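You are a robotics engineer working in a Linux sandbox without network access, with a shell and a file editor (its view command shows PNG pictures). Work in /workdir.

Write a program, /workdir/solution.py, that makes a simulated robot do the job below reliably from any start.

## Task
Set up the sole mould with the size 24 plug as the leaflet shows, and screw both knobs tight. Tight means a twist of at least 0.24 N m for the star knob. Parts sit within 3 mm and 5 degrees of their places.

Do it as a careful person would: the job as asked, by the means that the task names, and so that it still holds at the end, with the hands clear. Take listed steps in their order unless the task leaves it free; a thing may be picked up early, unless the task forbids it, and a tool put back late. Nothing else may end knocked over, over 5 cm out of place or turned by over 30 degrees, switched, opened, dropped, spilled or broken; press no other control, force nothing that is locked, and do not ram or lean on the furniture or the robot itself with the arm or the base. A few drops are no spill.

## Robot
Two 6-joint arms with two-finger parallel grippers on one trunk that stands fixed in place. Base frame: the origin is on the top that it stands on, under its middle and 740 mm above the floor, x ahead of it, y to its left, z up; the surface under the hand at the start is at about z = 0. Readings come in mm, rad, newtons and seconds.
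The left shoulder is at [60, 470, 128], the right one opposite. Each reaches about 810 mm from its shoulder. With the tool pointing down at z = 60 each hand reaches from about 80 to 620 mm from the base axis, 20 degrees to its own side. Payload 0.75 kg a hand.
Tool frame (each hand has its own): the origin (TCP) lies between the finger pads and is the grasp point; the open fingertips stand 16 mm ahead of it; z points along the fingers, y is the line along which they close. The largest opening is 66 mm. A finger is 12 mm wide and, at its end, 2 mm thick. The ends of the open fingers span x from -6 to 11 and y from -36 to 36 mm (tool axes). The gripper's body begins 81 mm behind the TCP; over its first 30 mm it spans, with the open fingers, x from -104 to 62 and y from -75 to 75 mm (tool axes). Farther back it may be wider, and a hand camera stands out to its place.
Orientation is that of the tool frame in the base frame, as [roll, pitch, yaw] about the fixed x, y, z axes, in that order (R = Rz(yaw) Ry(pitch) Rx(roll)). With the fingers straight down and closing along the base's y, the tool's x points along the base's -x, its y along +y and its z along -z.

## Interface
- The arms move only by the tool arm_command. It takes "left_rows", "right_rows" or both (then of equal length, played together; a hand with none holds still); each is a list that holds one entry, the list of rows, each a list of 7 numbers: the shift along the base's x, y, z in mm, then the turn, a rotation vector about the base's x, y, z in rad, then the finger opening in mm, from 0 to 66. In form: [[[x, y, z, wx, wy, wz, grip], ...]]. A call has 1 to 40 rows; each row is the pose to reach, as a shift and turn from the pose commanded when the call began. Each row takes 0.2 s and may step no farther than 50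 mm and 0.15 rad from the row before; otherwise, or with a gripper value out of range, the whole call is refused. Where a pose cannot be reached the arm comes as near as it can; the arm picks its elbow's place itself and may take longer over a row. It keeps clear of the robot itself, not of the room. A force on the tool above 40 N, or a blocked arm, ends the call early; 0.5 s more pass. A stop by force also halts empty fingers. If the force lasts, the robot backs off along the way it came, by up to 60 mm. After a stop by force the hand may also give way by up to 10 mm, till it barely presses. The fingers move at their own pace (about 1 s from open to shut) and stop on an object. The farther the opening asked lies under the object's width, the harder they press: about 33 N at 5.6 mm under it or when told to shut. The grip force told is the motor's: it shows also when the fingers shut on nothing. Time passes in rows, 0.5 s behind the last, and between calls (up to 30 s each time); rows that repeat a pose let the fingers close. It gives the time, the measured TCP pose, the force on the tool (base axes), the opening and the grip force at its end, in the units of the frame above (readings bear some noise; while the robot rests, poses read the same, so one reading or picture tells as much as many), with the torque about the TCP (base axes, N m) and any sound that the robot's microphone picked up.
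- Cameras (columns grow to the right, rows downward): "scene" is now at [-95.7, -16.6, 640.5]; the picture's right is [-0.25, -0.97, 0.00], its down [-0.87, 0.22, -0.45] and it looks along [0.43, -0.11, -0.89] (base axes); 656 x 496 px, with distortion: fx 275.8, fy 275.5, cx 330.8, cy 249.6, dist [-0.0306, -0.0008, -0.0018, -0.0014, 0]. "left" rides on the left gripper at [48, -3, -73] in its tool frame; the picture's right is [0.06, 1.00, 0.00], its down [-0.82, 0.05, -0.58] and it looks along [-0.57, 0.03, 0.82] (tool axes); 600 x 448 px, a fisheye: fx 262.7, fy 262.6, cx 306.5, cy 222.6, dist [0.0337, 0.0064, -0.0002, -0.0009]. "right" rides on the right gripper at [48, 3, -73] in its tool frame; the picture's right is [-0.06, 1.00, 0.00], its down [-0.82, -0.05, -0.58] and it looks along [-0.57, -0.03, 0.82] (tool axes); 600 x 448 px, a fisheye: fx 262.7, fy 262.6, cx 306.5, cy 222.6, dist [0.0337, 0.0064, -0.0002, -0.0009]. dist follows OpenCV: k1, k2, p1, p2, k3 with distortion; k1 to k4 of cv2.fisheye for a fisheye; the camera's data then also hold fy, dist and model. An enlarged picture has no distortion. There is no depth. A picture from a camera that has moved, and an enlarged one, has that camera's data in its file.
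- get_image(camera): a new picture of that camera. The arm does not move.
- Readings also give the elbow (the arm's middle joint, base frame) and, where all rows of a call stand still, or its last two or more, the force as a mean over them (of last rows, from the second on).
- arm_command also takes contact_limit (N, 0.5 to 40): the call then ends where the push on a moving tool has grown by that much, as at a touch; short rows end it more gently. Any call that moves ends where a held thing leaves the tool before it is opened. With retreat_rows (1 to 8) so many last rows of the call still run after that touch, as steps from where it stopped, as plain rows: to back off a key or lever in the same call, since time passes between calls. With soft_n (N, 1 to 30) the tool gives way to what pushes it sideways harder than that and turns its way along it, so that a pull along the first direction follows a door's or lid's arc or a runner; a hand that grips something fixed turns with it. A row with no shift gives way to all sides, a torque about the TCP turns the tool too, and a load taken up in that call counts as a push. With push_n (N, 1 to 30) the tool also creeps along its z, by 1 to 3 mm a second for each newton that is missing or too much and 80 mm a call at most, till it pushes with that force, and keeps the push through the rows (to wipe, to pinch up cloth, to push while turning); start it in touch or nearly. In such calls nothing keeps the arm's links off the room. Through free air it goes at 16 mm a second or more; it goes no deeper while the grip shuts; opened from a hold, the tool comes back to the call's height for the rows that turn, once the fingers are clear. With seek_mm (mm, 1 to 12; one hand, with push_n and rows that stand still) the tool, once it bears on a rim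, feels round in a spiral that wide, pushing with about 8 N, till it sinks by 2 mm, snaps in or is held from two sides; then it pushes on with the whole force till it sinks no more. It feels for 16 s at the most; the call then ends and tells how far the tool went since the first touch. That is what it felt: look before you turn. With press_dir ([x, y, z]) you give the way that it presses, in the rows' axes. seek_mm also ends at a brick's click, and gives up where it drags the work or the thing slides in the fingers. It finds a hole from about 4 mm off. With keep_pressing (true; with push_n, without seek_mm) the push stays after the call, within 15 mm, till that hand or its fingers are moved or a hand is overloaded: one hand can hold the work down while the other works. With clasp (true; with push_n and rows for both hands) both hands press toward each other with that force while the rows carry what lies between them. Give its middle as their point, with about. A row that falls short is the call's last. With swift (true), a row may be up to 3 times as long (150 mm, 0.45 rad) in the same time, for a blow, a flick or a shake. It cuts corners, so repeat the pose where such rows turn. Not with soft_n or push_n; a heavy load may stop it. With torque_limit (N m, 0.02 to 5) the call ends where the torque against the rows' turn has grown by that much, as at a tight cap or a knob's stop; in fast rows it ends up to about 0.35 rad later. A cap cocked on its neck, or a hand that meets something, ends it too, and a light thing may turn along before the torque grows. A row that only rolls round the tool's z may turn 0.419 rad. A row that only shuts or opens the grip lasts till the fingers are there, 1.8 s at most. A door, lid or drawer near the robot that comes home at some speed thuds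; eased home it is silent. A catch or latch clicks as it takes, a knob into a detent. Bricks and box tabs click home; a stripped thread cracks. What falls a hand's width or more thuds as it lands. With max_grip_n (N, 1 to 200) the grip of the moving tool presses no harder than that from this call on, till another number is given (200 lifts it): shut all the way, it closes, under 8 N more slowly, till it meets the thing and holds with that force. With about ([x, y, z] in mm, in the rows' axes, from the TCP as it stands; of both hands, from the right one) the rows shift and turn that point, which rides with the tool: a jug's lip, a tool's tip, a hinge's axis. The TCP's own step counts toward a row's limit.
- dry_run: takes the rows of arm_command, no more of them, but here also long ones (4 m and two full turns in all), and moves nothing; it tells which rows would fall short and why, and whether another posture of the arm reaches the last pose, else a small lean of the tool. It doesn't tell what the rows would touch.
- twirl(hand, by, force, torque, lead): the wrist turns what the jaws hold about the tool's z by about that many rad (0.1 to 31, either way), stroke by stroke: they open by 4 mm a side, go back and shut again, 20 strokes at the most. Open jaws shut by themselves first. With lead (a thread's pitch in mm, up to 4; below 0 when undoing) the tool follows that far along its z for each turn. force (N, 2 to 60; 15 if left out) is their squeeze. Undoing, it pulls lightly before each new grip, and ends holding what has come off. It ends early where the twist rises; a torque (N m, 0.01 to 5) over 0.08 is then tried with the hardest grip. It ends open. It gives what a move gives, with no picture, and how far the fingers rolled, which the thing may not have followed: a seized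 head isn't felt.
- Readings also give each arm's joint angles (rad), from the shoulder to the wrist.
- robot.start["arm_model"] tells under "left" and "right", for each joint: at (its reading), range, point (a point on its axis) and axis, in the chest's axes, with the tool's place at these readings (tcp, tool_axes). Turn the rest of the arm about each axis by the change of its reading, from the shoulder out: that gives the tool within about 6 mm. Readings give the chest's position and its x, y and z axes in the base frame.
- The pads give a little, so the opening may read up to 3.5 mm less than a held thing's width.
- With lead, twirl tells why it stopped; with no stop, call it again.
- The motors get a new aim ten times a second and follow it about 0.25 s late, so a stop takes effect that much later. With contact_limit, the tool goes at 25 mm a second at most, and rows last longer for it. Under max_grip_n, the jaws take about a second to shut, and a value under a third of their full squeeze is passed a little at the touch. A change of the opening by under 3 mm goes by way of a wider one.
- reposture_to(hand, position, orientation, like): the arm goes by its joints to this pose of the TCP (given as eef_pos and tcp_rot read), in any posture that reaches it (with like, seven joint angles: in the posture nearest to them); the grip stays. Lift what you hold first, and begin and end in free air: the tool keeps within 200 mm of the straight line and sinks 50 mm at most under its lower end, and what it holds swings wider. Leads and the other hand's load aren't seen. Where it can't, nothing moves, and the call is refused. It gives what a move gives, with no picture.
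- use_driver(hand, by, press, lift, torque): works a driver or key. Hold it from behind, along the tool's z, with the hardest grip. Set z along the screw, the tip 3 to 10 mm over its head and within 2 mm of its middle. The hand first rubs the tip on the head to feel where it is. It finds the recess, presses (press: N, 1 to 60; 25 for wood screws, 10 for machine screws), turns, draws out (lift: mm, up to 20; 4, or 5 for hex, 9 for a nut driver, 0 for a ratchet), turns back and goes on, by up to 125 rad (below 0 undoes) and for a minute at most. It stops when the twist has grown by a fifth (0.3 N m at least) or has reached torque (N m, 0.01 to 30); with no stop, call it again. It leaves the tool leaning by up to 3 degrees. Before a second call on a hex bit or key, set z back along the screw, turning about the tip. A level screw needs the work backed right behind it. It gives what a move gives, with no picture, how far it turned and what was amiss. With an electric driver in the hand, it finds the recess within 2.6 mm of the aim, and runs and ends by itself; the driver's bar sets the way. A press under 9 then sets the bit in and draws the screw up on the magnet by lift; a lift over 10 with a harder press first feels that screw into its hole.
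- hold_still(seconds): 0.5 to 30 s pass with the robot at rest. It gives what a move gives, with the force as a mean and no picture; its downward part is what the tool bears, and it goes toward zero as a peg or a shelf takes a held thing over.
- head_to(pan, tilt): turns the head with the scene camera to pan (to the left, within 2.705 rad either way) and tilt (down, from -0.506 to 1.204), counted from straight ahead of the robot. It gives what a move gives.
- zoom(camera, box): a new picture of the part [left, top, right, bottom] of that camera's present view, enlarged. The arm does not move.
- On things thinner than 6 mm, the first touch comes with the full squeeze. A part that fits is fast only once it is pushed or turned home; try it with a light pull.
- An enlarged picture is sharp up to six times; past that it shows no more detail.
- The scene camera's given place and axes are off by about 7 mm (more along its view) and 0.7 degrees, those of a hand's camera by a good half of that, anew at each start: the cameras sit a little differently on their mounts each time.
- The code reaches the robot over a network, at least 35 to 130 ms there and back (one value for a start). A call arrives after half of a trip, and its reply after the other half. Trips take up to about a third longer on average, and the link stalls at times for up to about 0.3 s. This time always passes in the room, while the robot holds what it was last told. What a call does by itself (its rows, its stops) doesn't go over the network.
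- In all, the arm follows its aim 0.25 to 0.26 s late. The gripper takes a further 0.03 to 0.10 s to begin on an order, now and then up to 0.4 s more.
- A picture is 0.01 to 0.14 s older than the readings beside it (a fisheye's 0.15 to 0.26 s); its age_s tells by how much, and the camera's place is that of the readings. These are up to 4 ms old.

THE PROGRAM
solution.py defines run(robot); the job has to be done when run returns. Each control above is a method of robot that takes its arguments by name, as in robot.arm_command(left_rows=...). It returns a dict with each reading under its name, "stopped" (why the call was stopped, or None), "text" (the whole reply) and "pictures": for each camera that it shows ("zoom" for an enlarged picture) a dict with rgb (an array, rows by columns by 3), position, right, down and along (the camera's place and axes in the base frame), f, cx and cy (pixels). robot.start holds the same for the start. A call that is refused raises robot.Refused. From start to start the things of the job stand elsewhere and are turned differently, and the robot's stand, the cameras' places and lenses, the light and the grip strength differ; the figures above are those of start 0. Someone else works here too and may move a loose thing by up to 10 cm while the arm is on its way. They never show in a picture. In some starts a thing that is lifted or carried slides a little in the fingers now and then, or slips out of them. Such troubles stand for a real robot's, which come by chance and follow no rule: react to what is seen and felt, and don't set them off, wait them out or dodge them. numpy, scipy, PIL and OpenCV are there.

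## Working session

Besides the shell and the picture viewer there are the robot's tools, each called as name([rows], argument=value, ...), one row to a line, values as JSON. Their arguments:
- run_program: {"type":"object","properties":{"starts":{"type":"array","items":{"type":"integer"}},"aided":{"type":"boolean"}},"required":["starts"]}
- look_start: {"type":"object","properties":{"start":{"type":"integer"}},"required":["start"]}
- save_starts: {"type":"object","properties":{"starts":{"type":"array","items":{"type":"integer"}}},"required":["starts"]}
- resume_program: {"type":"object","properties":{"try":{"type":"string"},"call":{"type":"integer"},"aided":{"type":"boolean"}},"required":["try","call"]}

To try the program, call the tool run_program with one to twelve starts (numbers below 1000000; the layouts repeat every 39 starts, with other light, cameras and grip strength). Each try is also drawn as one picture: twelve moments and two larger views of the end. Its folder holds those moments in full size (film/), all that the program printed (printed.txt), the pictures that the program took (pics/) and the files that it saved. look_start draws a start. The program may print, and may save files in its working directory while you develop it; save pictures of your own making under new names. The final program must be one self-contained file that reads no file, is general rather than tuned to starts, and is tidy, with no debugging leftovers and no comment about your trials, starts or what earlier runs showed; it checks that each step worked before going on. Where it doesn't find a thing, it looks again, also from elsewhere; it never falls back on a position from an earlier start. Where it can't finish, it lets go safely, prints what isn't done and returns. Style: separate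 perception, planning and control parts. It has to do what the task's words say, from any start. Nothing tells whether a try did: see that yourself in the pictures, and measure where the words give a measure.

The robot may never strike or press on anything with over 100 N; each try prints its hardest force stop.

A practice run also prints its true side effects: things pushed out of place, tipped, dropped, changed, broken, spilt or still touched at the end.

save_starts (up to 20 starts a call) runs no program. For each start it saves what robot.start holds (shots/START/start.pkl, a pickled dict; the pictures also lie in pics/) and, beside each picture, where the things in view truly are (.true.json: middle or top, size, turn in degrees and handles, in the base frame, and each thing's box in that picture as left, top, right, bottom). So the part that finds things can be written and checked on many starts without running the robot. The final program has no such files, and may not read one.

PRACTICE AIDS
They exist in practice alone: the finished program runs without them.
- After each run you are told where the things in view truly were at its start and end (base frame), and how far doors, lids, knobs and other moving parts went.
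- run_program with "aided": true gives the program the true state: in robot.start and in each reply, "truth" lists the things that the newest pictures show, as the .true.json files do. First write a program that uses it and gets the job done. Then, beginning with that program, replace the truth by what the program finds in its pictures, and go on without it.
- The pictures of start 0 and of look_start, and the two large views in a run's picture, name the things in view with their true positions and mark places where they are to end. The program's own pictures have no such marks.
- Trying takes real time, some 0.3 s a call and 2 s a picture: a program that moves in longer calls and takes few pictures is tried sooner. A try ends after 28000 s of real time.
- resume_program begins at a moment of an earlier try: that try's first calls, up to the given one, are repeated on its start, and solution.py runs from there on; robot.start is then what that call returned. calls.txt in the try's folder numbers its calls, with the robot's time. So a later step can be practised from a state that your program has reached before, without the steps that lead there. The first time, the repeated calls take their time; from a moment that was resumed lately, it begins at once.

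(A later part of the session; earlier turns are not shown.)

```bash
cd /workdir && cat src/80_job.py | head -520
```

```text
STEPS = ("heel", "toe", "waist", "plug", "ring", "top", "knob", "knob")
NAMES = {"heel": "heel insert", "toe": "toe insert", "waist": "waist insert", "plug": "size 24 plug",
         "ring": "ring plate", "top": "top plate", "knob": "star knob", "mould": "mould"}
# Where the hands wait, as x, distance to the side and z, and the head's pan and tilt, for each way of looking.
LOOKOUTS = (((290, 450, 300), 0.0, 1.0), ((130, 250, 330), -0.45, 1.0), ((130, 250, 330), 0.45, 1.0),
            ((400, 420, 330), 0.0, 1.2))
# Heel and toe go in a little short of their ends, and are then pushed there to make room for the waist.
END_PLAY = {"heel": -1.5, "toe": 0.6}
# How far a part's underside may seem to stand above its seat; a knob has only to be on its thread.
PROUD = {"knob": 10.5}
# The twist that is read on a tight knob, in N m: what is asked, plus the wrist's friction and a margin.
TIGHT = 0.42
# How far a knob sinks for each radian, and how far the wrist is wound either way.
LEAD, ROLL_LIMIT = 0.2, 2.78


def lowest_and_highest(kind, pose, goal):
    """How far the lowest and the highest point of a part's underside are above where they are to be."""
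    outline = SHAPES[kind][0].loops[0][0][::8]
    heights = carry(pose, np.c_[outline, np.zeros(len(outline))])[:, 2] - goal[2, 3]
    return heights.min(), heights.max()


def spiral(radius):
    """Sideways shifts that wind out to a radius and back to the middle."""
    angle = np.linspace(0, 6 * np.pi, 25)[1:]
    share = np.clip(np.minimum(angle / 4.5, (angle[-1] - angle) / 3), 0, 1)
    return radius * share[:, None] * np.c_[np.cos(angle), np.sin(angle)]


class Job:
    def __init__(self, robot):
        self.robot = robot
        self.scene = Scene(robot)
        self.hands = [Hand(robot, side) for side in SIDES]
        self.planner = Planner(self.scene, self.hands)
        self.failed_grasps, self.wrong_plugs = [], []
        self.stale = True
        self.done = self.setbacks = 0
        # A fit to a picture that shows nothing of use ends in one of the last three.
        self.troubles = (Setback, robot.Refused, ValueError, IndexError, cv2.error)

    # -- Looking --

    def park(self, place=LOOKOUTS[0][0]):
        for hand in sorted(self.hands, key=lambda hand: hand.parked is not None):
            if hand.parked != place:
                pose = frame(fingers_down(np.pi), np.multiply(place, (1, -SIDES[hand.side], 1)))
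                try:
                    path = self.planner.route(hand, pose)
                except Setback:
                    hand.lift(max(5.0, 200 - hand.pose[2, 3]))
                    hand.reposture(hand.joints_for(pose))
                else:
                    hand.follow(path, pace=48)
                hand.parked = place

    def candidates(self, kind):
        things = [thing for thing in self.scene.all(kind) if not thing.seated]
        if kind == "plug":
            things = [plug for plug in things if all(norm(plug.place - place) > 8 for place in self.wrong_plugs)]
            return [plug for plug in sorted(things, key=lambda plug: plug.size)[-1:] if plug.size > -0.05]
        return things

    def find(self, kind):
        """The loose parts of a kind, after a look at the table with both arms out of the way."""
        for place, pan, tilt in LOOKOUTS:
            self.park(place)
            sight = self.scene.overlook(pan, tilt)
            if self.stale or self.scene.disturbed(sight) or not self.candidates(kind):
                self.scene.survey(sight)
            self.stale = not self.scene.all("mould")
            if not self.stale and kind in LARGE and not self.candidates(kind):
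                self.scene.search_aloft(sight, kind)
            if not self.stale and kind in INSERTS and (self.setbacks or not self.candidates(kind)):
                self.scene.search_tumbled(sight, kind)
            if not self.stale and self.candidates(kind):
                self.park()
                return self.candidates(kind)
        raise Setback(f"the {NAMES['mould' if self.stale else kind]} was not found")

    def wake(self, hand):
        """Before its first work, a hand gets its bearings over the mould."""
        if hand.eye.mount is not None:
            return
        for heading, height in ((0.7, 130), (-0.5, 110), (1.7, 120)):
            side = SIDES[hand.side]
            place = self.scene.mould.place + (-70, -90 * side, height)
            hand.follow(self.planner.route(hand, frame(fingers_down(np.pi + heading * side), place)))
            if hand.eye.mount is not None or hand.eye.find_mount(hand.opening):
                self.look(hand)
        if hand.eye.mount is None:
            raise Setback(f"the {hand.side} camera does not show the fingers")

    def loosen(self, target=None):
        """Allows for things having shifted a little since the last picture."""
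        for thing in self.scene.things:
            fixed = thing.kind in ("mould", "leaflet")
            thing.cov = lying(0, 0) if fixed else lying(2.0, 0.03) if thing is target else lying(0.6, 0.008)

    def look(self, hand, read=False):
        """Measures where the hand truly is and how it holds its part; with read, also how a plug's digits stand."""
        focus = (carry(hand.pose @ hand.held.pose, 15 * UP), 20) if read else None
        sight = hand.see(focus)
        if hand.held:
            hand.held.cov = np.diag(np.square([1.5, 0.7, 1.5, 0.03, 0.06, 0.03]))
            before = hand.held.pose
            if hand.held.rest and hand.held.kind == "knob":
                hand.held.free_spin(0.2)
            share = hand.eye.measure_held(sight, hand.held)
            if hand.held.rest and hand.held.kind in RESTS:
                hand.held.unspin(before)
            DEBUG and log("  held", round(share, 2), (difference(hand.held.pose, before) * [1, 1, 1, 57, 57, 57]).round(1))
            if share < 0.45 or not hand.holding:
                raise Setback(f"the {NAMES[hand.held.kind]} has slipped")
            if read:
                self.scene.read_size(View([], hand.eye.mount), sight.pictures[-1], hand.held)
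        self.loosen()
        hand.eye.settle(sight, self.scene.things)

    def look_at(self, hand, thing, read=False):
        """Measures where a loose thing lies; with read, also the size on a plug."""
        if thing.aloft:
            if not self.inspect(hand, thing, (1.5, 1.5, 1.5, 0.04, 0.04, 0.03)):
                raise Setback(f"the {NAMES[thing.kind]} is not where it was")
            return
        sight = hand.see((thing.place + 15 * UP, 20) if read else None)
        self.loosen(thing)
        if hand.eye.settle(sight, self.scene.things).get(thing, 0) < 0.55:
            raise Setback(f"the {NAMES[thing.kind]} is not where it was")
        if read:
            self.scene.read_size(sight, sight.pictures[-1], thing)
            if thing.size < 0:
                self.wrong_plugs.append(thing.place)
                raise Setback("the plug is of another size")

    def inspect(self, hand, thing, spread):
        """Measures also the height and tilt of a thing that was let go; tells whether it was seen."""
        sight, others = hand.see(), self.scene.besides(thing)
        self.loosen()
        hand.eye.settle(sight, others, [thing])
        thing.cov = spread if np.ndim(spread) == 2 else np.diag(np.square(spread))
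        share = measure(View(sight.pictures, sight.pose), thing, others)
        DEBUG and log("  inspect", thing.kind, round(share, 2))
        return share > 0.45

    # -- Picking and placing --

    def come_up_to(self, move, opening):
        hand, thing = move.hand, move.thing
        hand.grip = opening
        hand.follow(self.planner.route(hand, approach(thing.pose @ move.grasp.entry)[1]))
        self.look_at(hand, thing)

    def reach_in(self, hand, pose, grasp):
        hand.lower(approach(pose @ grasp.entry, 16.0)[0])
        hand.sink(pose @ grasp.entry)
        if grasp.entry is not grasp.tool:
            hand.go(pose @ grasp.tool, pace=15.0 if grasp.width else 6.0)

    def shove(self, move):
        self.come_up_to(move, OPEN)
        move.hand.set_grip(0)
        move.hand.go(approach(move.thing.pose @ move.grasp.entry)[0])
        self.stale = True
        self.reach_in(move.hand, move.thing.pose, move.grasp)
        tool = move.hand.pose
        move.hand.go(*approach(shifted(tool, -8 * unit((tool - move.thing.pose @ move.grasp.entry)[:3, 3]))))
        move.hand.grip = OPEN

    def pick(self, move):
        hand, thing, grasp = move.hand, move.thing, move.grasp
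        self.come_up_to(move, grasp.opening)
        hand.go(approach(thing.pose @ grasp.entry)[0])
        self.look_at(hand, thing, read=thing.kind == "plug" and not thing.rest)
        self.failed_grasps.append((hand, grasp))
        self.reach_in(hand, thing.pose, grasp)
        DEBUG and log("  at", (difference(hand.pose, thing.pose @ grasp.tool) * [1, 1, 1, 57, 57, 57]).round(1))
        if norm(difference(hand.pose, thing.pose @ grasp.tool)[:3]) > 6:
            raise Setback(f"the fingers do not get down to the {NAMES[thing.kind]}")
        hand.set_grip(0)
        DEBUG and log("  gripped", hand.opening, grasp.width, hand.reply[hand.side + "_gripper_force"])
        if abs(hand.opening + 0.7 - grasp.width) > 3.5:
            raise Setback(f"the fingers missed the {NAMES[thing.kind]}")
        self.scene.things.remove(thing)
        hand.held, hand.grasp = thing, grasp
        rise, thing.aloft = RISE.get(thing.kind, 22.0) if thing.aloft else 22.0, False
        thing.pose = inverse(hand.pose) @ thing.pose
        thing.pose[1, 3] = inverse(grasp.tool)[1, 3]
        hand.go(*approach(hand.pose, rise))
        self.look(hand)
        self.failed_grasps.pop()

    def bring(self, hand, goal, rise):
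        """Carries the held part to a place above its goal."""
        hand.follow(self.planner.route(hand, approach(goal @ inverse(hand.held.pose), rise)[1]), pace=25)
        self.look(hand)

    def release(self, hand):
        """Lets go of the held part; returns it as a thing of the scene."""
        hand.trim = hand.trim * (not hand.laden)
        thing, hand.held = hand.held, None
        thing.pose = hand.pose @ thing.pose
        self.scene.things.append(thing)
        hand.set_grip(min(hand.grasp.opening, hand.opening + 12))
        return thing

    def put_down(self, hand, goal):
        """Sets the held part on the table."""
        self.bring(hand, goal, 22.0)
        hand.lower(hand.tool_for(goal, 20 if hand.laden else 8))
        self.look(hand)
        hand.descend(goal, -0.5, free=3)
        thing = self.release(hand)
        if thing.rest:
            self.stale = True
        else:
            thing.pose = flat(*thing.place[:2], yaw_of(thing.pose))
        hand.go(*approach(hand.pose))

    def aim_for(self, kind, goal):
        """The seat, made to suit the parts that lie around it."""
        if kind == "waist":
            mould = self.scene.mould.pose
            slack = [(inverse(mould @ SEATS[end]) @ self.scene.all(end)[0].pose)[0, 3] for end in ("heel", "toe")]
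            return goal @ flat(np.clip(np.mean(slack), -1, 1), 0)
        if kind == "plug":
            return self.scene.hole
        return goal @ flat(-END_PLAY.get(kind, 0), 0)

    def hover(self, hand, seat, height):
        """Brings the held part exactly over its seat."""
        for k in range(5):
            hand.lower(hand.tool_for(self.aim_for(hand.held.kind, seat), height))
            if k != 1:
                self.look(hand)
            miss = difference(hand.pose @ hand.held.pose, shifted(self.aim_for(hand.held.kind, seat), height * UP))
            DEBUG and log("  hover", (miss * [1, 1, 1, 57, 57, 57]).round(1), (hand.trim * 1000).round())
            if k > 1 and norm(miss[:2]) < (1.2 if hand.laden else 0.7) and abs(miss[2]) < (3 if hand.laden else 1.5):
                break

    def release_height(self, hand):
        """The height above its seat down to which the part can be led before the fingertips touch."""
        kind = hand.held.kind
        tips = np.concatenate([finger_points([(-2.3, 1, 16), (7.4, 1, 16)], hand.opening, side) for side in (-1, 1)])
        spare = carry(inverse(hand.held.pose), tips)[:, 2].min()
        return max(DROP[kind], RIMS[kind][-1] + 1.2 - spare)

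    def is_past(self, hand, goal, rim):
        self.look(hand)
        DEBUG and log("  rim %.1f low %.1f high %.1f" % (rim, *lowest_and_highest(hand.held.kind, hand.pose @ hand.held.pose, goal)),
                      (difference(hand.pose @ hand.held.pose, goal) * [1, 1, 1, 57, 57, 57]).round(1), hand.push)
        return lowest_and_highest(hand.held.kind, hand.pose @ hand.held.pose, goal)[1] < rim - 1

    def passes(self, hand, goal, rim, start):
        """Sinks a small part lightly past a rim, feeling around if it catches there; the first from a height start."""
        height = max(0 if hand.held.kind == "plug" else rim - 3.2, self.release_height(hand))
        tool = hand.tool_for(goal, height)
        if rim == RIMS[hand.held.kind][0]:
            hand.lower(tool, start - height, touching=True)
        else:
            hand.sink(tool)
        if self.is_past(hand, goal, rim):
            return True
        hand.sway(tool, spiral(1.5))
        return self.is_past(hand, goal, rim)

    def insert_small(self, hand, seat, attempt):
        """Leads an insert, the plug or a knob down into its seat; tells whether it went in."""
        kind = hand.held.kind
        height = RIMS[kind][0] + (5.0 if kind == "knob" else 3.5) + min(attempt, 3)
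        self.hover(hand, seat, height)
        goal = self.aim_for(kind, seat)
        if not all(self.passes(hand, goal, rim, height + 1.5) for rim in RIMS[kind]):
            return False
        hand.sink(hand.tool_for(goal, self.release_height(hand)))
        if kind in END_PLAY:
            hand.go(hand.tool_for(seat @ flat(2.0 * np.sign(END_PLAY[kind]), 0), self.release_height(hand)))
        return True

    def insert_plate(self, hand, seat):
        """Leads a plate down over the studs; once on them it only goes down, for it would jam if it were lifted."""
        studs, rim = RIMS[hand.held.kind]
        self.hover(hand, seat, studs + 16)
        hand.descend(seat, studs - 6, free=studs + 3)
        if not self.is_past(hand, seat, studs):
            return False
        posts, lowest = POST_TOP - seat[2, 3], self.release_height(hand)
        for _ in range(4):
            hand.descend(seat, lowest, free=posts + 2, reach=np.inf)
            if hand.height_above(seat) < 1.5 or self.is_past(hand, seat, rim + 0.5):
                break
            hand.sway(hand.tool_for(seat, max(lowest, hand.height_above(seat) - 6)), spiral(2.0))
        return True

    def insert(self, hand, seat):
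        """Brings the held part to its seat and into it, with a new start from above if it catches."""
        kind = hand.held.kind
        clear = RIMS[kind][0] + (24 if hand.laden else 10)
        goal = shifted(seat, DROP[kind] * UP)
        if kind == "top":
            # The plate hides the mould from the hand's camera, so this gets its bearings beside it first.
            self.bring(hand, shifted(goal, (-65, 0, 0)), RISE[kind] - 25)
        else:
            self.bring(hand, goal, RISE.get(kind, 22.0))
        hand.go(hand.tool_for(seat, clear))
        for attempt in range(5):
            self.look(hand, read=kind == "plug")
            if (self.planner.strain(hand, hand.tool_for(seat, 0)) == np.inf
                    or tilt_of(hand.grasp.tool @ hand.held.pose) > 0.35):
                break
            if self.insert_plate(hand, seat) if hand.laden else self.insert_small(hand, seat, attempt):
                DEBUG and log("  down", (difference(hand.pose @ hand.held.pose, seat) * [1, 1, 1, 57, 57, 57]).round(1), hand.push)
                return
            hand.lift(clear - lowest_and_highest(kind, hand.pose @ hand.held.pose, seat)[0])
        raise Setback(f"the {NAMES[kind]} does not go in")

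    def sits(self, thing):
        """Notes and tells whether a thing that was measured lies in its seat."""
        seat = min(self.seats(thing.kind), key=lambda seat: norm(seat[:3, 3] - thing.place))
        low, high = lowest_and_highest(thing.kind, thing.pose, seat)
        DEBUG and log("  sits", thing.kind, round(low, 1), round(high, 1), (difference(thing.pose, seat) * [1, 1, 1, 57, 57, 57]).round(1))
        level = -3 < low and high < PROUD.get(thing.kind, 2.5) and tilt_of(thing.pose) < 0.3
        straight = thing.kind in PERIOD or abs(wrapped(yaw_of(thing.pose) - yaw_of(seat))) < 0.08
        thing.seated = level and straight and norm((thing.place - seat[:3, 3])[:2]) < 2.8
        if thing.seated:
            height = (thing.pose if thing.kind == "knob" else seat)[2, 3]
            thing.pose = flat(*thing.place[:2], yaw_of(thing.pose), height)
        return thing.seated

    def plug_is_in(self, sight, plug):
        """Tells whether the plug's digits show flush with the waist insert, and if so notes how they stand."""
        flush = Thing("plug", self.scene.hole)
        self.scene.read_size(sight, sight.pictures[-1], flush)
        if flush.size > 0:
            plug.pose, plug.aloft = flush.pose, False
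        return flush.size > 0

    def turn_plug(self, hand, plug):
        """Turns the plug in its hole, under the fingertips, till its digits stand as the leaflet shows."""
        for _ in range(6):
            error = wrapped(yaw_of(plug.pose) - yaw_of(self.scene.mould.pose))
            DEBUG and log("  plug turned by %.1f" % np.degrees(error))
            if abs(error) < 0.045:
                plug.seated = True
                return
            tool = self.planner.over(hand, carry(plug.pose, plug.shape[0].top * UP))
            hand.grip = 8.0
            hand.go(shifted(tool, 20 * UP))
            for _ in range(2):
                hand.lower(shifted(tool, 4 * UP))
            hand.sink(shifted(tool, -2.5 * UP))
            hand.roll(np.clip(1.5 * error, -0.5, 0.5), 0.03)
            hand.lift(30)
            hand.set_grip(40)
            if not self.plug_is_in(self.close_up(hand, plug), plug):
                break
        raise Setback("the plug is turned in its hole")

    def close_up(self, hand, thing):
        """A sight with an enlarged picture of a thing whose pose is in doubt."""
        sight = hand.see((thing.middle + 5 * UP, RADIUS[thing.kind] + 20))
        self.loosen()
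        hand.eye.settle(sight, self.scene.besides(thing), [thing])
        return sight

    def leave(self, hand, seat):
        """Lets go of the part in its seat, and checks that it sits there."""
        thing = self.release(hand)
        thing.pose = flat(*thing.place[:2], yaw_of(thing.pose), seat[2, 3])
        hand.go(*approach(hand.pose, 16.0))
        if not (self.plug_is_in(self.close_up(hand, thing), thing) if thing.kind == "plug" else
                self.inspect(hand, thing, (0.8, 0.8, 1.2, 0.02, 0.02, 0.015)) and self.sits(thing)):
            raise Setback(f"the {NAMES[thing.kind]} does not sit in its place")
        return thing

    def visit(self, hand, tool, thing):
        """Looks closely at a part that may have fallen or lie on something; tells whether it is in its seat."""
        self.wake(hand)
        hand.grip = OPEN
        hand.follow(self.planner.route(hand, tool))
        if thing.kind in LARGE:
            if not self.inspect(hand, thing, thing.cov):
                raise Setback(f"the {NAMES[thing.kind]} is not where it seemed")
            return self.sits(thing)
        sight = self.close_up(hand, thing)
        if thing.kind == "plug" and thing.aloft and self.plug_is_in(sight, thing):
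            return True
        view = View(sight.pictures[1:], sight.pose)
        found = self.scene.identify(view, thing.kind, thing.middle, self.scene.besides(thing))
        if not found:
            raise Setback(f"the {NAMES[thing.kind]} is not where it seemed")
        vars(thing).update(vars(found))
        return thing.kind != "plug" and self.sits(thing)

    # -- The knobs --

    def start_knob(self, hand, seat):
        """Gives the held knob, which is on its stud, its first turn."""
        hand.roll(ROLL_LIMIT - hand.arm.sense * hand.joints[5], 0.3, torque=0.2)
        knob = self.release(hand)
        knob.pose = flat(*seat[:2, 3], yaw_of(knob.pose), knob.place[2])
        return knob

    def regrip(self, hand, knob):
        """Winds the open hand back and takes the knob again; returns how high that still stands."""
        for looked in (False, True):
            tools = [knob.pose @ grasp.tool for grasp in GRASPS["knob", 0] if slant(grasp.tool) < 0.05]
            rolls = [hand.arm.sense * hand.joints_for(tool)[5] for tool in tools]
            if not looked:
                choice = np.argmin([roll if roll > -ROLL_LIMIT else np.inf for roll in rolls])
                hand.roll(rolls[choice] - hand.arm.sense * hand.joints[5], 0.41)
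                if not self.inspect(hand, knob, (0.3, 0.3, 1.0, 0, 0, 0.06)):
                    raise Setback("the star knob is not on its stud")
        hand.lower(tools[choice], 3)
        hand.set_grip(0)
        if abs(hand.opening - GRASPS["knob", 0][0].width) > 3.5:
            raise Setback("the fingers missed the star knob")
        return knob.place[2] - PLATES_TOP

    def stroke(self, hand, pace):
        """Turns the gripped knob till the wrist is wound up, in small steps once it resists.

        Tells whether it has borne the tight twist at two readings in a row.
        """
        free = hand.roll(ROLL_LIMIT - 0.3 - hand.arm.sense * hand.joints[5], pace, torque=0.15)
        twists = [0.0, hand.twist]
        while (min(twists[-2:]) < TIGHT and (not free or twists[-1] > 0.15)
               and hand.arm.sense * hand.command[5] < ROLL_LIMIT + 0.15):
            hand.roll(0.05 if twists[-1] < TIGHT else 0.005, 0.1)
            twists.append(hand.twist)
        DEBUG and log("  stroke", free, np.round(twists, 2), hand.opening, hand.push)
        return min(twists[-2:]) >= TIGHT

    def tighten(self, hand, knob):
        """Screws the knob down stroke by stroke, and checks that it has come to bear on the plate."""
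        for _ in range(14):
            height = self.regrip(hand, knob)
            grip, before = inverse(hand.pose) @ knob.pose, hand.joints[5]
            tight = self.stroke(hand, 0.3 if height > 1.9 else 0.13)
            DEBUG and log("  from %.1f turned %.2f" % (height, abs(hand.joints[5] - before)))
            level = max(PLATES_TOP, knob.place[2] - LEAD * abs(hand.joints[5] - before))
            knob.pose = flat(*knob.place[:2], yaw_of(hand.pose @ grip), level)
            hand.set_grip(50)
            if tight:
                break
        else:
            raise Setback("the star knob does not get tight")
        seen = self.inspect(hand, knob, (0.3, 0.3, 1.0, 0, 0, 0.06))
        DEBUG and log("  tight at", knob.place[2] - PLATES_TOP)
        hand.go(*approach(hand.pose))
        if not seen or knob.place[2] > PLATES_TOP + 2:
            raise Setback("the star knob is stuck above the plate")
        knob.seated = knob.tight = True

    # -- The steps --

    def seats(self, kind):
        """The poses in which a part of a kind can be set in."""
        mould = self.scene.mould.pose
        if kind != "knob":
            return [mould @ SEATS[kind]]
        taken = [knob.place[:2] for knob in self.scene.all(kind) if knob.tight]
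        return [mould @ flat(*post, k * np.pi / 6, PLATES_TOP) for post in POSTS for k in range(12)
                if all(norm(carry(mould, (*post, 0))[:2] - place) > 10 for place in taken)]

    def plan(self, things):
        seats = self.seats(things[0].kind)
        moves = [self.planner.righting(thing, self.failed_grasps) if thing.rest else
                 self.planner.transfer(thing, seats, self.failed_grasps) for thing in things]
        if not any(moves):
            moves = [self.planner.shove(thing) for thing in things]
        if not any(moves):
            raise Setback(f"the {NAMES[things[0].kind]} is out of reach")
        move = min(filter(None, moves), key=lambda move: move.cost)
        DEBUG and log("MOVE", move.thing.kind, move.hand.side, round(move.cost, 2), "w", move.grasp.width, "slant %.2f" % slant(move.thing.pose @ move.grasp.tool), "rest", round(move.thing.rest, 1), move.final, move.thing.place.round(), move.goal is not None and (round(tilt_of(move.goal), 1), move.goal[:2, 3].round()))
        return move

    def place_part(self, kind):
        """Takes a part to its seat, by way of the table where one grasp cannot do it; returns hand and part."""
        for _ in range(9):
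            things = self.find(kind)
            doubtful = [thing for thing in things if thing.aloft or thing.rest or (self.setbacks and kind in INSERTS)]
            if doubtful:
                things = doubtful[:1]
                hand, tool = self.planner.viewpoint(things[0])
                if self.visit(hand, tool, things[0]):
                    return hand, things[0]
                self.park()
            move = self.plan(things)
            self.wake(move.hand)
            if move.goal is None:
                self.shove(move)
                continue
            self.pick(move)
            if move.final:
                self.insert(move.hand, move.goal)
                return move.hand, (self.start_knob if kind == "knob" else self.leave)(move.hand, move.goal)
            self.put_down(move.hand, move.goal)
        raise Setback(f"the {NAMES[kind]} cannot be brought to the mould")

    def fit_part(self, kind):
        hand, thing = self.place_part(kind)
        if kind == "knob":
            self.tighten(hand, thing)
        elif kind == "plug":
            self.turn_plug(hand, thing)

    def let_go(self, hand):
        """Brings a hand out of its work, and sets down on the table what it still holds."""
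        if hand.held and hand.holding:
            kind = hand.held.kind
            hand.lift(max(5.0, 75 - (hand.pose @ hand.held.pose)[2, 3]))
            lying_there = Thing(kind, hand.pose @ hand.held.pose)
            spot = self.planner.relay_spot(lying_there, (hand, hand.grasp), (hand, hand.grasp))
            if spot is not None:
                self.put_down(hand, spot)
                return
        hand.held = None
        if hand.parked is None:
```

```bash
cd /workdir && sed -n 520,560p src/80_job.py; cat src/90_main.py; cat src/40_scene.py
```

```text
        if hand.parked is None:
            hand.set_grip(min(OPEN, max(hand.grip, hand.opening + 12)))
            hand.lift(max(5.0, 100 - hand.pose[2, 3]))

    def recover(self):
        self.stale = True
        for hand in self.hands:
            for _ in range(3):
                try:
                    self.let_go(hand)
                    break
                except self.troubles as why:
                    DEBUG and TRACE()
                    print("While letting go:", why)

    def work(self):
        """Does the steps in their order, each with several attempts; tells whether all were done."""
        while self.done < len(STEPS) and self.setbacks < 8:
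            try:
                self.fit_part(STEPS[self.done])
                print("Done:", NAMES[STEPS[self.done]])
                self.done, self.setbacks = self.done + 1, 0
                self.failed_grasps.clear()
                DEBUG and CHECKPOINT(self)
            except self.troubles as why:
                DEBUG and TRACE()
                print("Setback:", why)
                self.setbacks += 1
                self.recover()
        return self.done == len(STEPS)


def run(robot):
    job = Job(robot)
    if not job.work():
        print("Not done:", ", ".join(NAMES[kind] for kind in STEPS[job.done:]))
    try:
        job.park()
    except job.troubles as why:
        print("The hands are not parked:", why)
# ---- The things on the table ----

SEARCH_CELLS = {"ring": 4, "top": 4, "mould": 4, "leaflet": 5, "heel": 3, "toe": 3, "waist": 2.5, "knob": 2.5,
                "plug": 2, "tin": 3}
COUNTS = {"knob": 2, "plug": 3}
TABLE_MIDDLE, TABLE_REACH = (320, 0), (420, 700)
LEGIBLE = 0.55
CAMERA_SPREAD = (7, 7, 10, 0.012, 0.012, 0.012)


def lying(shift, yaw):
    """The covariance of a thing that lies on the table."""
    return np.diag(np.square([shift, shift, 0.0, 0.0, 0.0, yaw]))


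def overlaps(thing, other):
    """Whether the middle of one lies in the other, seen from above."""
    return any(prism.depth_at(carry(inverse(b.pose), a.place)) > 0 or norm((a.place - b.place)[:2]) < 14
               for a, b in ((thing, other), (other, thing)) for prism in b.shape[:2])


class Sight(View):
    """What one camera sees from where it is now."""

    def __init__(self, robot, camera):
        self.robot, self.camera = robot, camera
        picture = Picture(robot.get_image(camera=camera)["pictures"][camera])
        mask_rim(picture)
        super().__init__([picture], picture.reported)

    def enlarge(self, place, radius, scale=1.0):
        """An enlarged picture of a ball, or None if that is out of view."""
        wide, middle = self.pictures[0], carry(inverse(self.pose), place)
        pixel = wide.pixels(middle)
        if not wide.shows(pixel):
            return None
        aspect, distance = (wide.size[0] / wide.size[1], middle[2]) if self.camera == "scene" else (1, norm(middle))
        half = np.array([aspect, 1]) * max(wide.size[1] / 12, radius * wide.focal[0] / distance)
        half = np.minimum(half, wide.size / 2 - 1)
        pixel = np.clip(pixel, half, wide.size - half)
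        box = [int(round(value)) for value in (*(pixel - half), *(pixel + half))]
        return Picture(self.robot.zoom(camera=self.camera, box=box)["pictures"]["zoom"], scale)

    def table_colour(self):
        pixels = plane_pixels(self, self.pictures[0], np.arange(60, 520, 10), np.arange(-450, 450, 10), 0)
        colours = self.pictures[0].colours(pixels)[self.pictures[0].shows(pixels)]
        return np.median(colours[colours[:, 1] > 1.05 * colours[:, 0]], 0)


class Scene:
    """Where the things are."""

    def __init__(self, robot):
        self.robot = robot
        self.things = []
        self.body = [Thing("pole", frame())] + [
            Thing("foot", flat(*Kinematics(robot.start, side).shoulder[:2])) for side in SIDES]
        self.mount = self.sight = self.first_sight = self.table = None

    def all(self, kind):
        return [thing for thing in self.things if thing.kind == kind]

    def besides(self, *things):
        return [thing for thing in self.things if thing not in things]

    @property
    def mould(self):
        return self.all("mould")[0]

    def overlook(self, pan=0.0, tilt=1.0):
        """Turns the head and takes the scene camera's view."""
        self.robot.head_to(pan=pan, tilt=tilt)
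        self.robot.hold_still(seconds=0.5)
        sight = Sight(self.robot, "scene")
        if self.mount is None:
            sight.cov = np.diag(np.square(CAMERA_SPREAD))
        else:
            sight.pose = sight.pose @ self.mount
        return sight

    def survey(self, sight):
        """Finds all things that are not in their seats yet; forgets those that are not where they were."""
        table, pictures = sight.table_colour(), []
        self.things = [thing for thing in self.things if thing.seated or thing.kind == "mould"]
        for kind, cell in SEARCH_CELLS.items():
            turns = (0, 0.8) if kind == "leaflet" else (0, np.pi)
            found = locate(sight, sight.pictures[0], kind, TABLE_MIDDLE, TABLE_REACH, cell, table, turns=turns)
            if kind == "leaflet":
                self.things += self.leaflet_among(sight, found, table)
            for _ in range(12):
                pose, score = next(found, (None, 0)) if len(self.all(kind)) < COUNTS.get(kind, 1) else (None, 0)
                if score < 0.7:
                    break
                rough = Thing(kind, pose)
                if any(overlaps(rough, other) for other in self.things + self.body):
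                    continue
                picture = sight.enlarge(rough.place + 10 * UP, 1.05 * RADIUS[kind] + 15)
                thing = picture and self.examine(sight, picture, rough, table)
                if thing:
                    self.things.append(thing)
                    pictures.append(picture)
        if self.mount is None and self.all("mould"):
            self.level(sight, pictures)
        self.sight, self.first_sight, self.table = sight, self.first_sight or sight, table
        for kind in RESTS:
            if self.all("mould") and len(self.all(kind)) < COUNTS[kind]:
                self.search_fallen(sight, kind)

    def surface(self, point):
        """The height of what lies around a point, or of the table."""
        around = point + grid([-8, 0, 8], [-8, 0, 8], [0])
        return max([0.0] + [thing.place[2] + prism.top for thing in self.things if thing.kind in (*SEATS, "mould")
                            for prism in thing.shape[:2 if thing.kind == "mould" else 1] if thing.kind != "plug"
                            and prism.depth_at(carry(inverse(thing.pose), around)).max() > 0])

    @property
    def hole(self):
        """The pose of a plug in the waist insert."""
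        return frame(self.mould.pose[:3, :3], carry(self.all("waist")[0].pose, (*PLUG_IN_WAIST, 0)))

    def patches(self, sight, kind):
        """Yields the points at which the scene camera sees the colour of a small part that is not known yet."""
        picture, height = sight.pictures[0], middle_of(kind)[2]
        xs, ys = (centre + np.arange(-reach, reach, 3.0) for centre, reach in zip(TABLE_MIDDLE, TABLE_REACH))
        others = [thing for thing in self.things if thing.kind not in LARGE]
        tint = tints_of(sight, picture, kind, self.table, others)[0].astype(np.float32)
        tint = cv2.remap(tint, plane_pixels(sight, picture, xs, ys, height).astype(np.float32), None, cv2.INTER_LINEAR)
        if kind in INSERTS:
            now, first = (view.pictures[0].colours(plane_pixels(view, view.pictures[0], xs, ys, height))
                          / view.table_colour() for view in (sight, self.first_sight))
            tint = tint * np.clip(norm(now - first) / 0.15 - 1, 0, 1)
        tint = cv2.GaussianBlur(tint, (0, 0), RADIUS[kind] / 6)
        while tint.max() > 0.25:
            row, column = np.unravel_index(tint.argmax(), tint.shape)
            cv2.circle(tint, (int(column), int(row)), int(RADIUS[kind] / 1.5), 0, -1)
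            point = np.array([xs[column], ys[row], height])
            ray = point + np.outer(np.arange(70, -1, -1), (sight.place - point) / (sight.place[2] - height))
            hidden = any(prism.hides(carry(inverse(other.pose), [point]), carry(inverse(other.pose), sight.place), 5)[0]
                         for other in self.all("leaflet") + self.all("tin") for prism in other.shape)
            on_table = self.surface(point) or self.bare(point + grid([-25, 25], [-25, 0, 25], [0])) > 0.2
            if (on_table or kind in INSERTS) and not hidden:
                yield next(step for step in ray if step[2] < self.surface(step) + height + 0.5)

    def search_tumbled(self, sight, kind):
        """Looks, where the table has changed, for an insert that may lie any way up and on other things."""
        upright, self.things = self.all(kind), self.besides(*self.all(kind))
        finds = [(0.6, thing) for thing in upright]
        for _, point in zip(range(4), self.patches(sight, kind)):
            picture = sight.enlarge(point, 60, 0.8)
            DEBUG and log("  patch", point.round())
            if picture:
                finds.append(match_attitudes(View([picture], sight.pose), kind, point, self.table, self.things))
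                finds[-1][1].aloft = True
                if finds[-1][0] > 0.75:
                    break
        share, thing = max(finds, key=lambda find: find[0], default=(0, None))
        self.things += [thing] if share > 0.5 else []

    def search_fallen(self, sight, kind):
        """Looks for plugs or knobs that lie on their side, on their head or on other things."""
        for _, point in zip(range(6), self.patches(sight, kind)):
            if len(self.all(kind)) == COUNTS[kind]:
                break
            if kind == "plug" and any(waist.seated for waist in self.all("waist")) and norm(
                    np.cross(self.hole[:3, 3] + 15 * UP - point, unit(point - sight.place))) < 8:
                self.things.append(Thing(kind, self.hole))
                self.things[-1].aloft, self.things[-1].size = True, 0.0
                continue
            picture = sight.enlarge(point, 40, 0.6)
            thing = picture and self.identify(View([picture], sight.pose), kind, point, self.things)
            self.things += [thing] if thing else []

    def identify(self, view, kind, middle, others):
        """The small part near a point of an enlarged picture, whichever way it lies; None if there is none."""
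        if kind in INSERTS:
            share, thing = match_attitudes(view, kind, middle, self.table, others)
            thing.put_to_rest()
            DEBUG and log("  identified", round(share, 2), thing.middle.round(1), "tilt %.2f" % tilt_of(thing.pose), thing.aloft)
            return thing if share > 0.66 else None
        score, thing = match_rests(view, kind, middle, self.surface(middle), self.table, others)
        if score < 1.1:
            return None
        if kind == "plug":
            # Its ends look alike but for the digits: suppose that the end in view bears them, then check.
            for _ in range(2):
                facing = carry(inverse(thing.pose), view.place)[2] > middle_of(kind)[2]
                DEBUG and facing and log("  face", max(read_plug(view, view.pictures[0], thing).values())[0])
                if not facing or max(read_plug(view, view.pictures[0], thing).values())[0] < LEGIBLE:
                    base, thing.rest = thing.pose @ inverse(resting(kind, thing.rest)), np.pi - thing.rest
                    thing.pose = base @ flat(0, 0, np.pi) @ resting(kind, thing.rest)
                if facing:
                    break
            thing.size = 0.0
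            if not thing.rest:
                self.read_size(view, view.pictures[0], thing)
        return thing

    def search_aloft(self, sight, kind):
        """Looks for a plate on the mould and on the other plate."""
        finds = []
        for base in [thing for thing in self.things if thing.kind in LARGE and not thing.seated]:
            level = max(thing.place[2] + thing.shape[0].top for thing in self.things
                        if thing is base or (thing.seated and thing.kind in LARGE and base.kind == "mould"))
            picture = sight.enlarge(base.place + level * UP, RADIUS[base.kind] + 80)
            if picture:
                found = locate(sight, picture, kind, base.place, 70, SEARCH_CELLS[kind] / 2, self.table, level)
                for (_, (pose, score)), flip in product(zip(range(3), found), (0, np.pi)):
                    finds.append((score, *self.pin_down(sight, picture, kind, pose @ flat(0, 0, flip))))
        DEBUG and log("aloft", kind, [(round(a, 2), round(b, 2), c.place.round()) for a, b, c in finds])
        finds = [(score + share, thing) for score, share, thing in finds if score > 0.55 and share > 0.5]
        if finds:
            self.things.append(max(finds, key=lambda find: find[0])[1])
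            self.things[-1].aloft = True

    def pin_down(self, sight, picture, kind, pose):
        """Fits a thing that may lie higher or lower than it seems; returns the share of edges met and the thing."""
        ray = unit(pose[:3, 3] - sight.place)
        doubt = np.diag(np.square([1.5, 1.5, 1.5, 0.03, 0.03, 0.04]))
        doubt[:3, :3] += 7 ** 2 * np.outer(ray, ray)
        thing, view = Thing(kind, pose, doubt), View([picture], sight.pose)
        fit([view], [thing], reaches=(5, 4, 3, 2, 1.5))
        thing.cov = doubt
        return support([view], [thing])[0], thing

    def bare(self, points, sight=None):
        """The share of the points where a sight, or else the last survey, shows nothing but the table."""
        sight = sight or self.sight
        pixels = sight.pictures[0].pixels(carry(inverse(sight.pose), points))[None]
        return np.mean(likeness(sight.pictures[0].colours(pixels), "table", self.table) > 0.3)

    def disturbed(self, sight):
        """Whether the table shows where a loose thing should be."""
        for thing in self.things:
            if thing.kind in SEATS or thing.kind == "knob":
                prism = thing.shape[0]
                points = grid(*[np.linspace(-1, 1, 21) * RADIUS[thing.kind]] * 2, [prism.top])
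                points = carry(thing.pose, points[prism.depth_at(points) > 3])
                if not thing.seated and (thing.rest or self.bare(points, sight) > 0.3):
                    DEBUG and log("disturbed", thing.kind, self.bare(points, sight))
                    return True
        return False

    def leaflet_among(self, sight, found, table):
        """Of the strips that may be its foot, takes the one with paper above it and the table before it."""
        picture, across = sight.pictures[0], np.linspace(-200, 200, 30)
        paper = np.stack([np.c_[np.full(30, 0.57 * z - 12), across, np.full(30, z)] for z in range(10, 260, 10)])
        ground = np.stack([np.c_[np.full(30, x), across, np.zeros(30)] for x in range(-60, -20, 10)])

        def share(pose, points, kind):
            pixels = picture.pixels(carry(inverse(sight.pose) @ pose, points))
            return np.mean(likeness(picture.colours(pixels), kind, table) * picture.shows(pixels))

        def merit(candidate):
            return candidate[1] + share(candidate[0], paper, "leaflet") + share(candidate[0], ground, "table")

        candidates = [candidate for _, candidate in zip(range(8), found)]
        return [Thing("leaflet", pose) for pose, _ in sorted(candidates, key=merit)[-1:]]

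    def examine(self, sight, picture, rough, table):
        """Looks closely at a find; returns the thing if it is what it seemed."""
        kind, results = rough.kind, []
        cell = max(0.6, RADIUS[kind] / 60)
        pose, score = next(locate(sight, picture, kind, rough.place, 10, cell, table), (None, 0))
        if score < 0.6:
            return None
        for flip in (0, np.pi) if kind in LARGE else (0,):
            view = View([picture], sight.pose, sight.cov)
            thing = Thing(kind, pose @ flat(0, 0, flip), lying(10, 0.1))
            fit([view], [thing], self.things, reaches=(8, 6, 4, 3, 2, 1.5) if kind in LARGE else (3, 2, 1.5))
            results.append((support([view], [thing], self.things)[0], view, thing))
        share, view, thing = max(results, key=lambda result: result[0])
        DEBUG and log(kind, round(score, 2), np.round([r[0] for r in results], 2))
        if share < (0.8 if kind in RESTS else 0.62 if kind in LARGE else 0.5):
            return None
        if kind in LARGE:
            sight.pose, sight.cov = view.pose, view.cov
        return thing if kind != "plug" or self.read_size(view, picture, thing) else None

    @staticmethod
    def read_size(view, picture, plug):
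        """Tells whether a plug's digits are legible.

        Notes by how much the wanted size fits them better than any other, and turns the plug's pose to them.
        """
        matches = read_plug(view, picture, plug)
        DEBUG and log({k: (round(float(a), 2), round(float(np.degrees(wrapped(b))), 1)) for k, (a, b) in matches.items()})
        match, angle = matches.pop(WANTED_SIZE)
        rival = max(matches.values())[0]
        plug.size = match - max(rival, LEGIBLE)
        if plug.size > -0.05:
            plug.pose = plug.pose @ flat(0, 0, angle)
        return max(match, rival) > LEGIBLE + 0.1

    def level(self, sight, pictures):
        """Fits the scene camera and all things together, which makes the table level."""
        view = View(pictures, sight.pose, CAMERA_SPREAD)
        view.expected = sight.pictures[0].reported
        for thing in self.things:
            thing.cov = lying(20, 0.1)
        fit([view], self.besides(*self.all("leaflet")), self.all("leaflet"), reaches=(6, 4, 3, 2, 1.5, 1.5))
        sight.pose, sight.cov = view.pose, np.zeros((6, 6))
        self.mount = inverse(sight.pictures[0].reported) @ view.pose
```

```bash
cd /workdir && cat src/70_hand.py; cat dev/ck.py; cat dev/rs.sh dev/lg.sh dev/off.py
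```

```text
# ======================================================================================================
# Control
# ======================================================================================================

class Hand:
    """Moves one arm to true poses, making up for its calibration and for the give in its joints.

    A joint rests below its command by its sag and trails it by its friction, so the command leads by both.
    The trim is what the last landings still missed by.
    """

    def __init__(self, robot, side):
        self.robot, self.side = robot, side
        self.arm = Kinematics(robot.start, side)
        self.calibration = Calibration(self.arm)
        self.eye = Eye(robot, side, self.calibration)
        self.grip = OPEN
        self.held = self.grasp = None
        self.parked, self.rested = None, False
        self.trim, self.landings = np.zeros(6), 0
        self.take(robot.start)
        self.command = self.command_for(self.joints)

    def take(self, reply):
        self.reply = reply
        self.joints = wound_like(self.arm.joints(tool_reading(reply, self.side)),
                                 np.delete(reply[self.side + "_joint angles"], 2))
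        self.opening = reply[self.side + "_gripper_width"]
        self.push = reply[self.side + "_force"][2]
        return reply

    @property
    def pose(self):
        return self.calibration.pose(self.joints)

    @property
    def holding(self):
        return self.grip == 0 and self.opening > 0.6 * self.grasp.width

    @property
    def laden(self):
        return self.held is not None and self.held.kind in LARGE

    def tool_for(self, goal, height):
        """The tool's pose that has the held part at a height above a goal."""
        return shifted(goal, height * UP) @ inverse(self.held.pose)

    def command_for(self, joints, way=0.0):
        """The command that brings the joints to these angles, each turning the given way (-1 to 1)."""
        reach = norm((self.arm.pose(joints)[:3, 3] - self.arm.shoulder)[:2]) / 1000
        sag = np.array([0, 0.040 * reach, 0.008, 0, 0, 0])
        friction = np.array([0.0014, 0.027 * reach, 0.005, 0.0015, 0.0035, 0.0023])
        if self.laden:
            sag = sag + (0, 0.024 * reach, 0.010, 0, 0, 0)
            friction = friction + (0.001, 0.015 * reach, 0.006, 0.002, 0.003, 0.003)
        return joints - sag + way * friction + self.trim

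    def joints_for(self, pose):
        """The joint readings at which the tool truly has this pose."""
        asked = self.arm.pose(self.calibration.rough_joints(pose))
        for _ in range(3):
            asked = nudged(asked, difference(pose, self.calibration.pose(self.arm.joints(asked))))
        return self.arm.joints(asked)

    def joints_near(self, pose):
        """The joint readings for a pose close by: in the present posture, and short of the joints' ends."""
        return np.clip(wound_like(self.joints_for(pose), self.joints), *(self.arm.limits + (0.06, -0.06)).T)

    def dry_run(self, path):
        """What the robot says about a way through a list of joint angles, and how many rows that took."""
        origin, before, rows, last = self.arm.pose(self.command), self.joints, [], np.zeros(3)
        for joints in path:
            count = int(np.clip(abs(joints - before).max() / 0.3, 1, 36 // len(path)))
            for k in range(count):
                step = difference(self.arm.pose(self.command_for(before + (joints - before) * (k + 1) / count)), origin)
                turns = [step[3:] + 2 * np.pi * whole * unit(step[3:]) for whole in (-1, 0, 1)]
                last = turns[np.argmin(norm(turns - last))]
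                rows.append([*map(float, step[:3]), *map(float, last), float(self.grip)])
            before = joints
        try:
            return self.robot.dry_run(**{self.side + "_rows": [rows]})["text"], len(rows)
        except self.robot.Refused:
            DEBUG and log("  dry refused")
            return "", len(rows)

    def can_follow(self, path):
        text = self.dry_run(path)[0]
        DEBUG and "fall short" in text and log("  dry:", text[:300])
        return "fall short" not in text

    def can_reach(self, poses):
        text, count = self.dry_run([self.joints_for(pose) for pose in poses])
        return str(count) not in re.findall(r"\d+", text.split("(")[0])

    def rest(self):
        """Waits till the arm, which follows its command late, has come to rest."""
        if not self.rested:
            self.take(self.robot.hold_still(seconds=0.5))
            self.rested = True

    def see(self, focus=None):
        """The hand's pictures are older than its readings, so they are taken at rest."""
        self.rest()
        return self.eye.take(self.joints, self.opening, focus)

    def check(self, reply):
        self.parked, self.rested = None, False
        if self.take(reply)["stopped"]:
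            self.command = self.joints
            raise Setback(f"the {self.side} arm was stopped: {reply['stopped']}")

    def send(self, rows, **limits):
        self.check(self.robot.arm_command(**{self.side + "_rows": [rows]}, **limits))

    def drive(self, commands, pace):
        """Leads the command through a list of joint angles, by pace mm a row at most."""
        poses = [self.arm.pose(self.command)]
        for before, joints in zip([self.command] + commands, commands):
            probes = [self.arm.pose(before + (joints - before) * k / 8) for k in range(9)]
            steps = np.array([difference(b, a) for a, b in zip(probes, probes[1:])])
            count = int(np.ceil(8 * max(norm(steps[:, :3]).max() / pace, norm(steps[:, 3:]).max() / 0.14, 0.1)))
            poses += [self.arm.pose(before + (joints - before) * (k + 1) / count) for k in range(count)]
        origin, rows = poses[0], []
        for previous, pose in zip(poses, poses[1:] + poses[-1:]):
            if len(rows) == 40 or norm(difference(pose, origin)[3:]) > 2.8:
                self.send(rows)
                origin, rows = previous, []
            rows.append([*map(float, difference(pose, origin)), float(self.grip)])
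        self.send(rows)
        self.command = commands[-1]

    def follow(self, path, pace=35.0):
        """Leads the joints through a list of angles."""
        ways = np.clip(np.diff([self.joints, *path], axis=0) / 0.002, -1, 1)
        self.drive([self.command_for(joints, way) for joints, way in zip(path, ways)], pace)
        self.landings = 0

    def go(self, *poses, pace=15.0):
        """Moves along straight lines."""
        path, before = [], self.pose
        for pose in poses:
            step = difference(pose, before)
            count = 1 + int(norm(step[:3]) / 15)
            path += [self.joints_near(nudged(before, step * (k + 1) / count)) for k in range(count)]
            before = pose
        self.follow(path, pace)

    def reposture(self, command):
        """Goes by the joints, which is the arm's most exact way."""
        pose = self.arm.pose(command)
        self.check(self.robot.reposture_to(
            hand=self.side, position=pose[:3, 3].tolist(), like=np.insert(command, 2, 0).tolist(),
            orientation=Rotation.from_matrix(pose[:3, :3]).as_euler("xyz").tolist()))
        self.command = command

    def aim(self, command):
        """Sets a command close to the present one."""
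        try:
            self.reposture(command)
        except self.robot.Refused:
            self.drive([command], 15.0)
        self.rest()

    def descent(self, pose, rise):
        """The joints above a pose and at it, and the way that each one turns in between."""
        top, end = self.joints_near(shifted(pose, rise * UP)), self.joints_near(pose)
        return top, end, np.where(end - top > -0.0005, 1.0, -1.0)

    def lower(self, pose, rise=5.0, touching=False):
        """Comes down on a pose from above. Each joint arrives from the same side every time, so its miss repeats."""
        top, end, way = self.descent(pose, rise)
        self.aim(self.command_for(top - (0.012 if self.laden else 0.004) * way, -way))
        if self.laden:
            self.drive([self.command_for(end - 0.001 * way, way)], 3.0)
        self.aim(self.command_for(end, way))
        if not touching:
            self.landings += 1
            self.trim = self.trim + (end - self.joints) / min(self.landings, 3)

    def sink(self, pose):
        """Goes on down after a landing, with all joints still turning the same way."""
        _, end, way = self.descent(pose, 5.0)
        self.aim(self.command_for(end, way))

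    def height_above(self, goal):
        return (self.pose @ self.held.pose)[2, 3] - goal[2, 3]

    def descend(self, goal, height, free=np.inf, reach=3.0):
        """Sinks the held part in short steps to a height above a goal, making up for what it lags or leads by.

        Above the height free it touches nothing, so there each joint's miss goes into the trim.
        A touch ends the descent if it comes within reach of the height.
        """
        at, lag, push = self.height_above(goal), 0.0, self.push
        for step in np.r_[np.linspace(at, height, 2 + int(abs(at - height) / 6))[1:], height, height]:
            if at < height + 0.8 or at < height + reach and self.push > push + 4.5:
                break
            self.sink(self.tool_for(goal, step - lag))
            at = self.height_above(goal)
            DEBUG and log("    descend %.1f" % step, (difference(self.pose @ self.held.pose, goal) * [1, 1, 1, 57, 57, 57]).round(1), self.push)
            if min(step, at) > free:
                self.trim = self.trim + (self.joints_near(self.tool_for(goal, step)) - self.joints) / 3
            else:
                lag = np.clip(lag + (at - step) / 2, -3, 3)

    def lift(self, height):
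        """Rises straight up."""
        self.go(shifted(self.pose, height * UP))

    def roll(self, angle, pace, torque=None):
        """Turns the wrist clockwise, seen from above; tells whether it got there without meeting the torque."""
        axis, count = self.arm.pose(self.command)[:3, 2], min(39, 1 + int(abs(angle) / pace))
        rows = [[0.0, 0.0, 0.0, *map(float, axis * angle * min(1, (k + 1) / count)), float(self.grip)]
                for k in range(count + 1)]
        try:
            self.send(rows, **({"torque_limit": torque} if torque else {}))
        except Setback:
            DEBUG and log("  roll stopped:", self.reply["stopped"])
            if not torque or "torque" not in self.reply["stopped"]:
                raise
            return False
        self.command = self.command + np.eye(6)[5] * angle * self.arm.sense
        return True

    @property
    def twist(self):
        """The torque that the hand puts on what it turns clockwise."""
        return -np.dot(self.reply[self.side + "_wrist_torque"], self.arm.pose(self.joints)[:3, 2])

    def sway(self, pose, shifts):
        """Sinks to a pose while waist and wrist alone, which have little friction, shift the tool sideways."""
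        _, end, way = self.descent(pose, 5.0)
        start, nimble = self.joints, [0, 4]
        slope = self.calibration.model(end)[2][:2, nimble]
        commands, before = [], start
        for k, shift in enumerate(shifts):
            joints = start + (end - start) * min(1, 2 * (k + 1) / len(shifts))
            joints[nimble] += np.linalg.solve(slope, shift)
            way[nimble] = np.clip((joints - before)[nimble] / 0.001, -1, 1)
            commands.append(self.command_for(joints, way))
            before = joints
        self.drive(commands, 15.0)

        self.grip = opening
        self.send([[0.0] * 6 + [float(opening)]] * 2)



import pickle,os,time,signal
np.set_printoptions(precision=2,suppress=True,linewidth=200)
class Counting:
    def __init__(s,r,n=0): s.r=r;s.n=n;s.start=r.start;s.Refused=r.Refused
    def __getattr__(s,k):
        f=getattr(s.r,k)
        def g(**a):
            s.n+=1
            signal.setitimer(signal.ITIMER_VIRTUAL,150)
            if s.n>4000: os._exit(3)
            r=f(**a)
            if k=='get_image' and 'truth' in r: s.truth=r['truth']
            return r
        return g
def CHECKPOINT(j,name=None):
    robot=j.robot;name=name or 'ck%d'%j.done
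    class P(pickle.Pickler):
        def persistent_id(s,o):
            if o is robot: return 'robot'
            if isinstance(o,type) and globals().get(o.__name__) is o: return ('c',o.__name__)
            if isinstance(o,Prism):
                for k,v in SHAPES.items():
                    for i,p in enumerate(v):
                        if p is o: return ('p',k,i)
    log('CHECKPOINT',name,robot.n,max(h.reply['time_s'] for h in j.hands),'real %.0f'%(time.time()-T0))
    with open(name+'.pkl','wb') as f: P(f).dump((j,robot.n))
def load(path,robot):
    class U(pickle.Unpickler):
        def persistent_load(s,i): return robot if i=='robot' else globals()[i[1]] if i[0]=='c' else SHAPES[i[1]][i[2]]
    j,robot.n=U(open(path,'rb')).load();return j
T0=time.time()
_print=print
def log(*a,**k):
    with open('log.txt','a') as f: _print('%4d'%(ROBOT[0].n if ROBOT else 0),*a,**k,file=f)
def print(*a,**k):
    log(*a,**k)
    if str(a[0])!='Done:': _print('%4d'%(ROBOT[0].n if ROBOT else 0),' '.join(map(str,a))[:110])
ROBOT=[]
_run=run
def run(robot):
    robot=Counting(robot);ROBOT.append(robot);_run(robot)
def resume(robot,path):
    robot=Counting(robot);ROBOT.append(robot);return load('/workdir/runs/'+path+'.pkl',robot)
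_load=load
def load(path,robot):
    j=_load(path,robot)
    for t in j.scene.things:
        for k,v in (('aloft',False),('rest',0.0),('tight',False)): t.__dict__.setdefault(k,v)
    for h in j.hands: h.__dict__.setdefault('rested',False)
    j.__dict__.setdefault('setbacks',0);j.scene.__dict__.setdefault('first_sight',j.scene.sight)
    return j

_look=Job.look
def _l(j,hand,read=False):
    _look(j,hand,read)
    tr=getattr(j.robot,'truth',None) if 'truth' in j.robot.__dict__ else None
    if tr and hand.held:
        p=hand.pose@hand.held.pose;m=carry(p,(0,0,{'top':21,'knob':13.5}.get(hand.held.kind,SHAPES[hand.held.kind][0].top/2)))
        c=[t for t in tr if 'centre' in t and norm(np.array(t['centre'])-m)<25]
        if c:
            t=min(c,key=lambda t:norm(np.array(t['centre'])-m));log('    TRUE',t['name'][:5],np.array(t['centre']),'mine-true',(m-t['centre']).round(1),'yaw',t.get('yaw'),round(np.degrees(yaw_of(p)),1))
Job.look=_l

def TRACE():
    import sys,traceback
    if not isinstance(sys.exc_info()[1],Setback): print('EXC',repr(sys.exc_info()[1]));log(traceback.format_exc())
#!/bin/bash
# rs.sh 031_start1/ck4 [call] [stop] [extra files]
cd /workdir; echo "RESUME='$1';CALL=${2:-0};STOP=${3:-0}" > /tmp/r.py; dev/build.sh dev/ck.py /tmp/r.py ${@:4} dev/rs.py; grep -h "CHECKPOINT $(basename $1) " runs/$(dirname $1)/*.txt | head -1
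#!/bin/bash
# lg.sh run from to [width]
awk -v a=$2 -v b=$3 '$1+0>=a && $1+0<=b' /workdir/runs/$1/log.txt | grep -v "^ *[0-9]* \(ring\|top\|tin\|plug\|knob\|heel\|toe\|waist\|mould\) [01]" | cut -c1-${4:-150}
from lib import *
exec(open('/workdir/src/90_main.py').read());exec(open('/workdir/dev/ck.py').read());log=print=_print
cv2.setNumThreads(1)
class R:
    Refused=KeyError
    def dry_run(s,**k): return {'text':'every row'}
def offline(path): return load('/workdir/runs/'+path+'.pkl',R())
```

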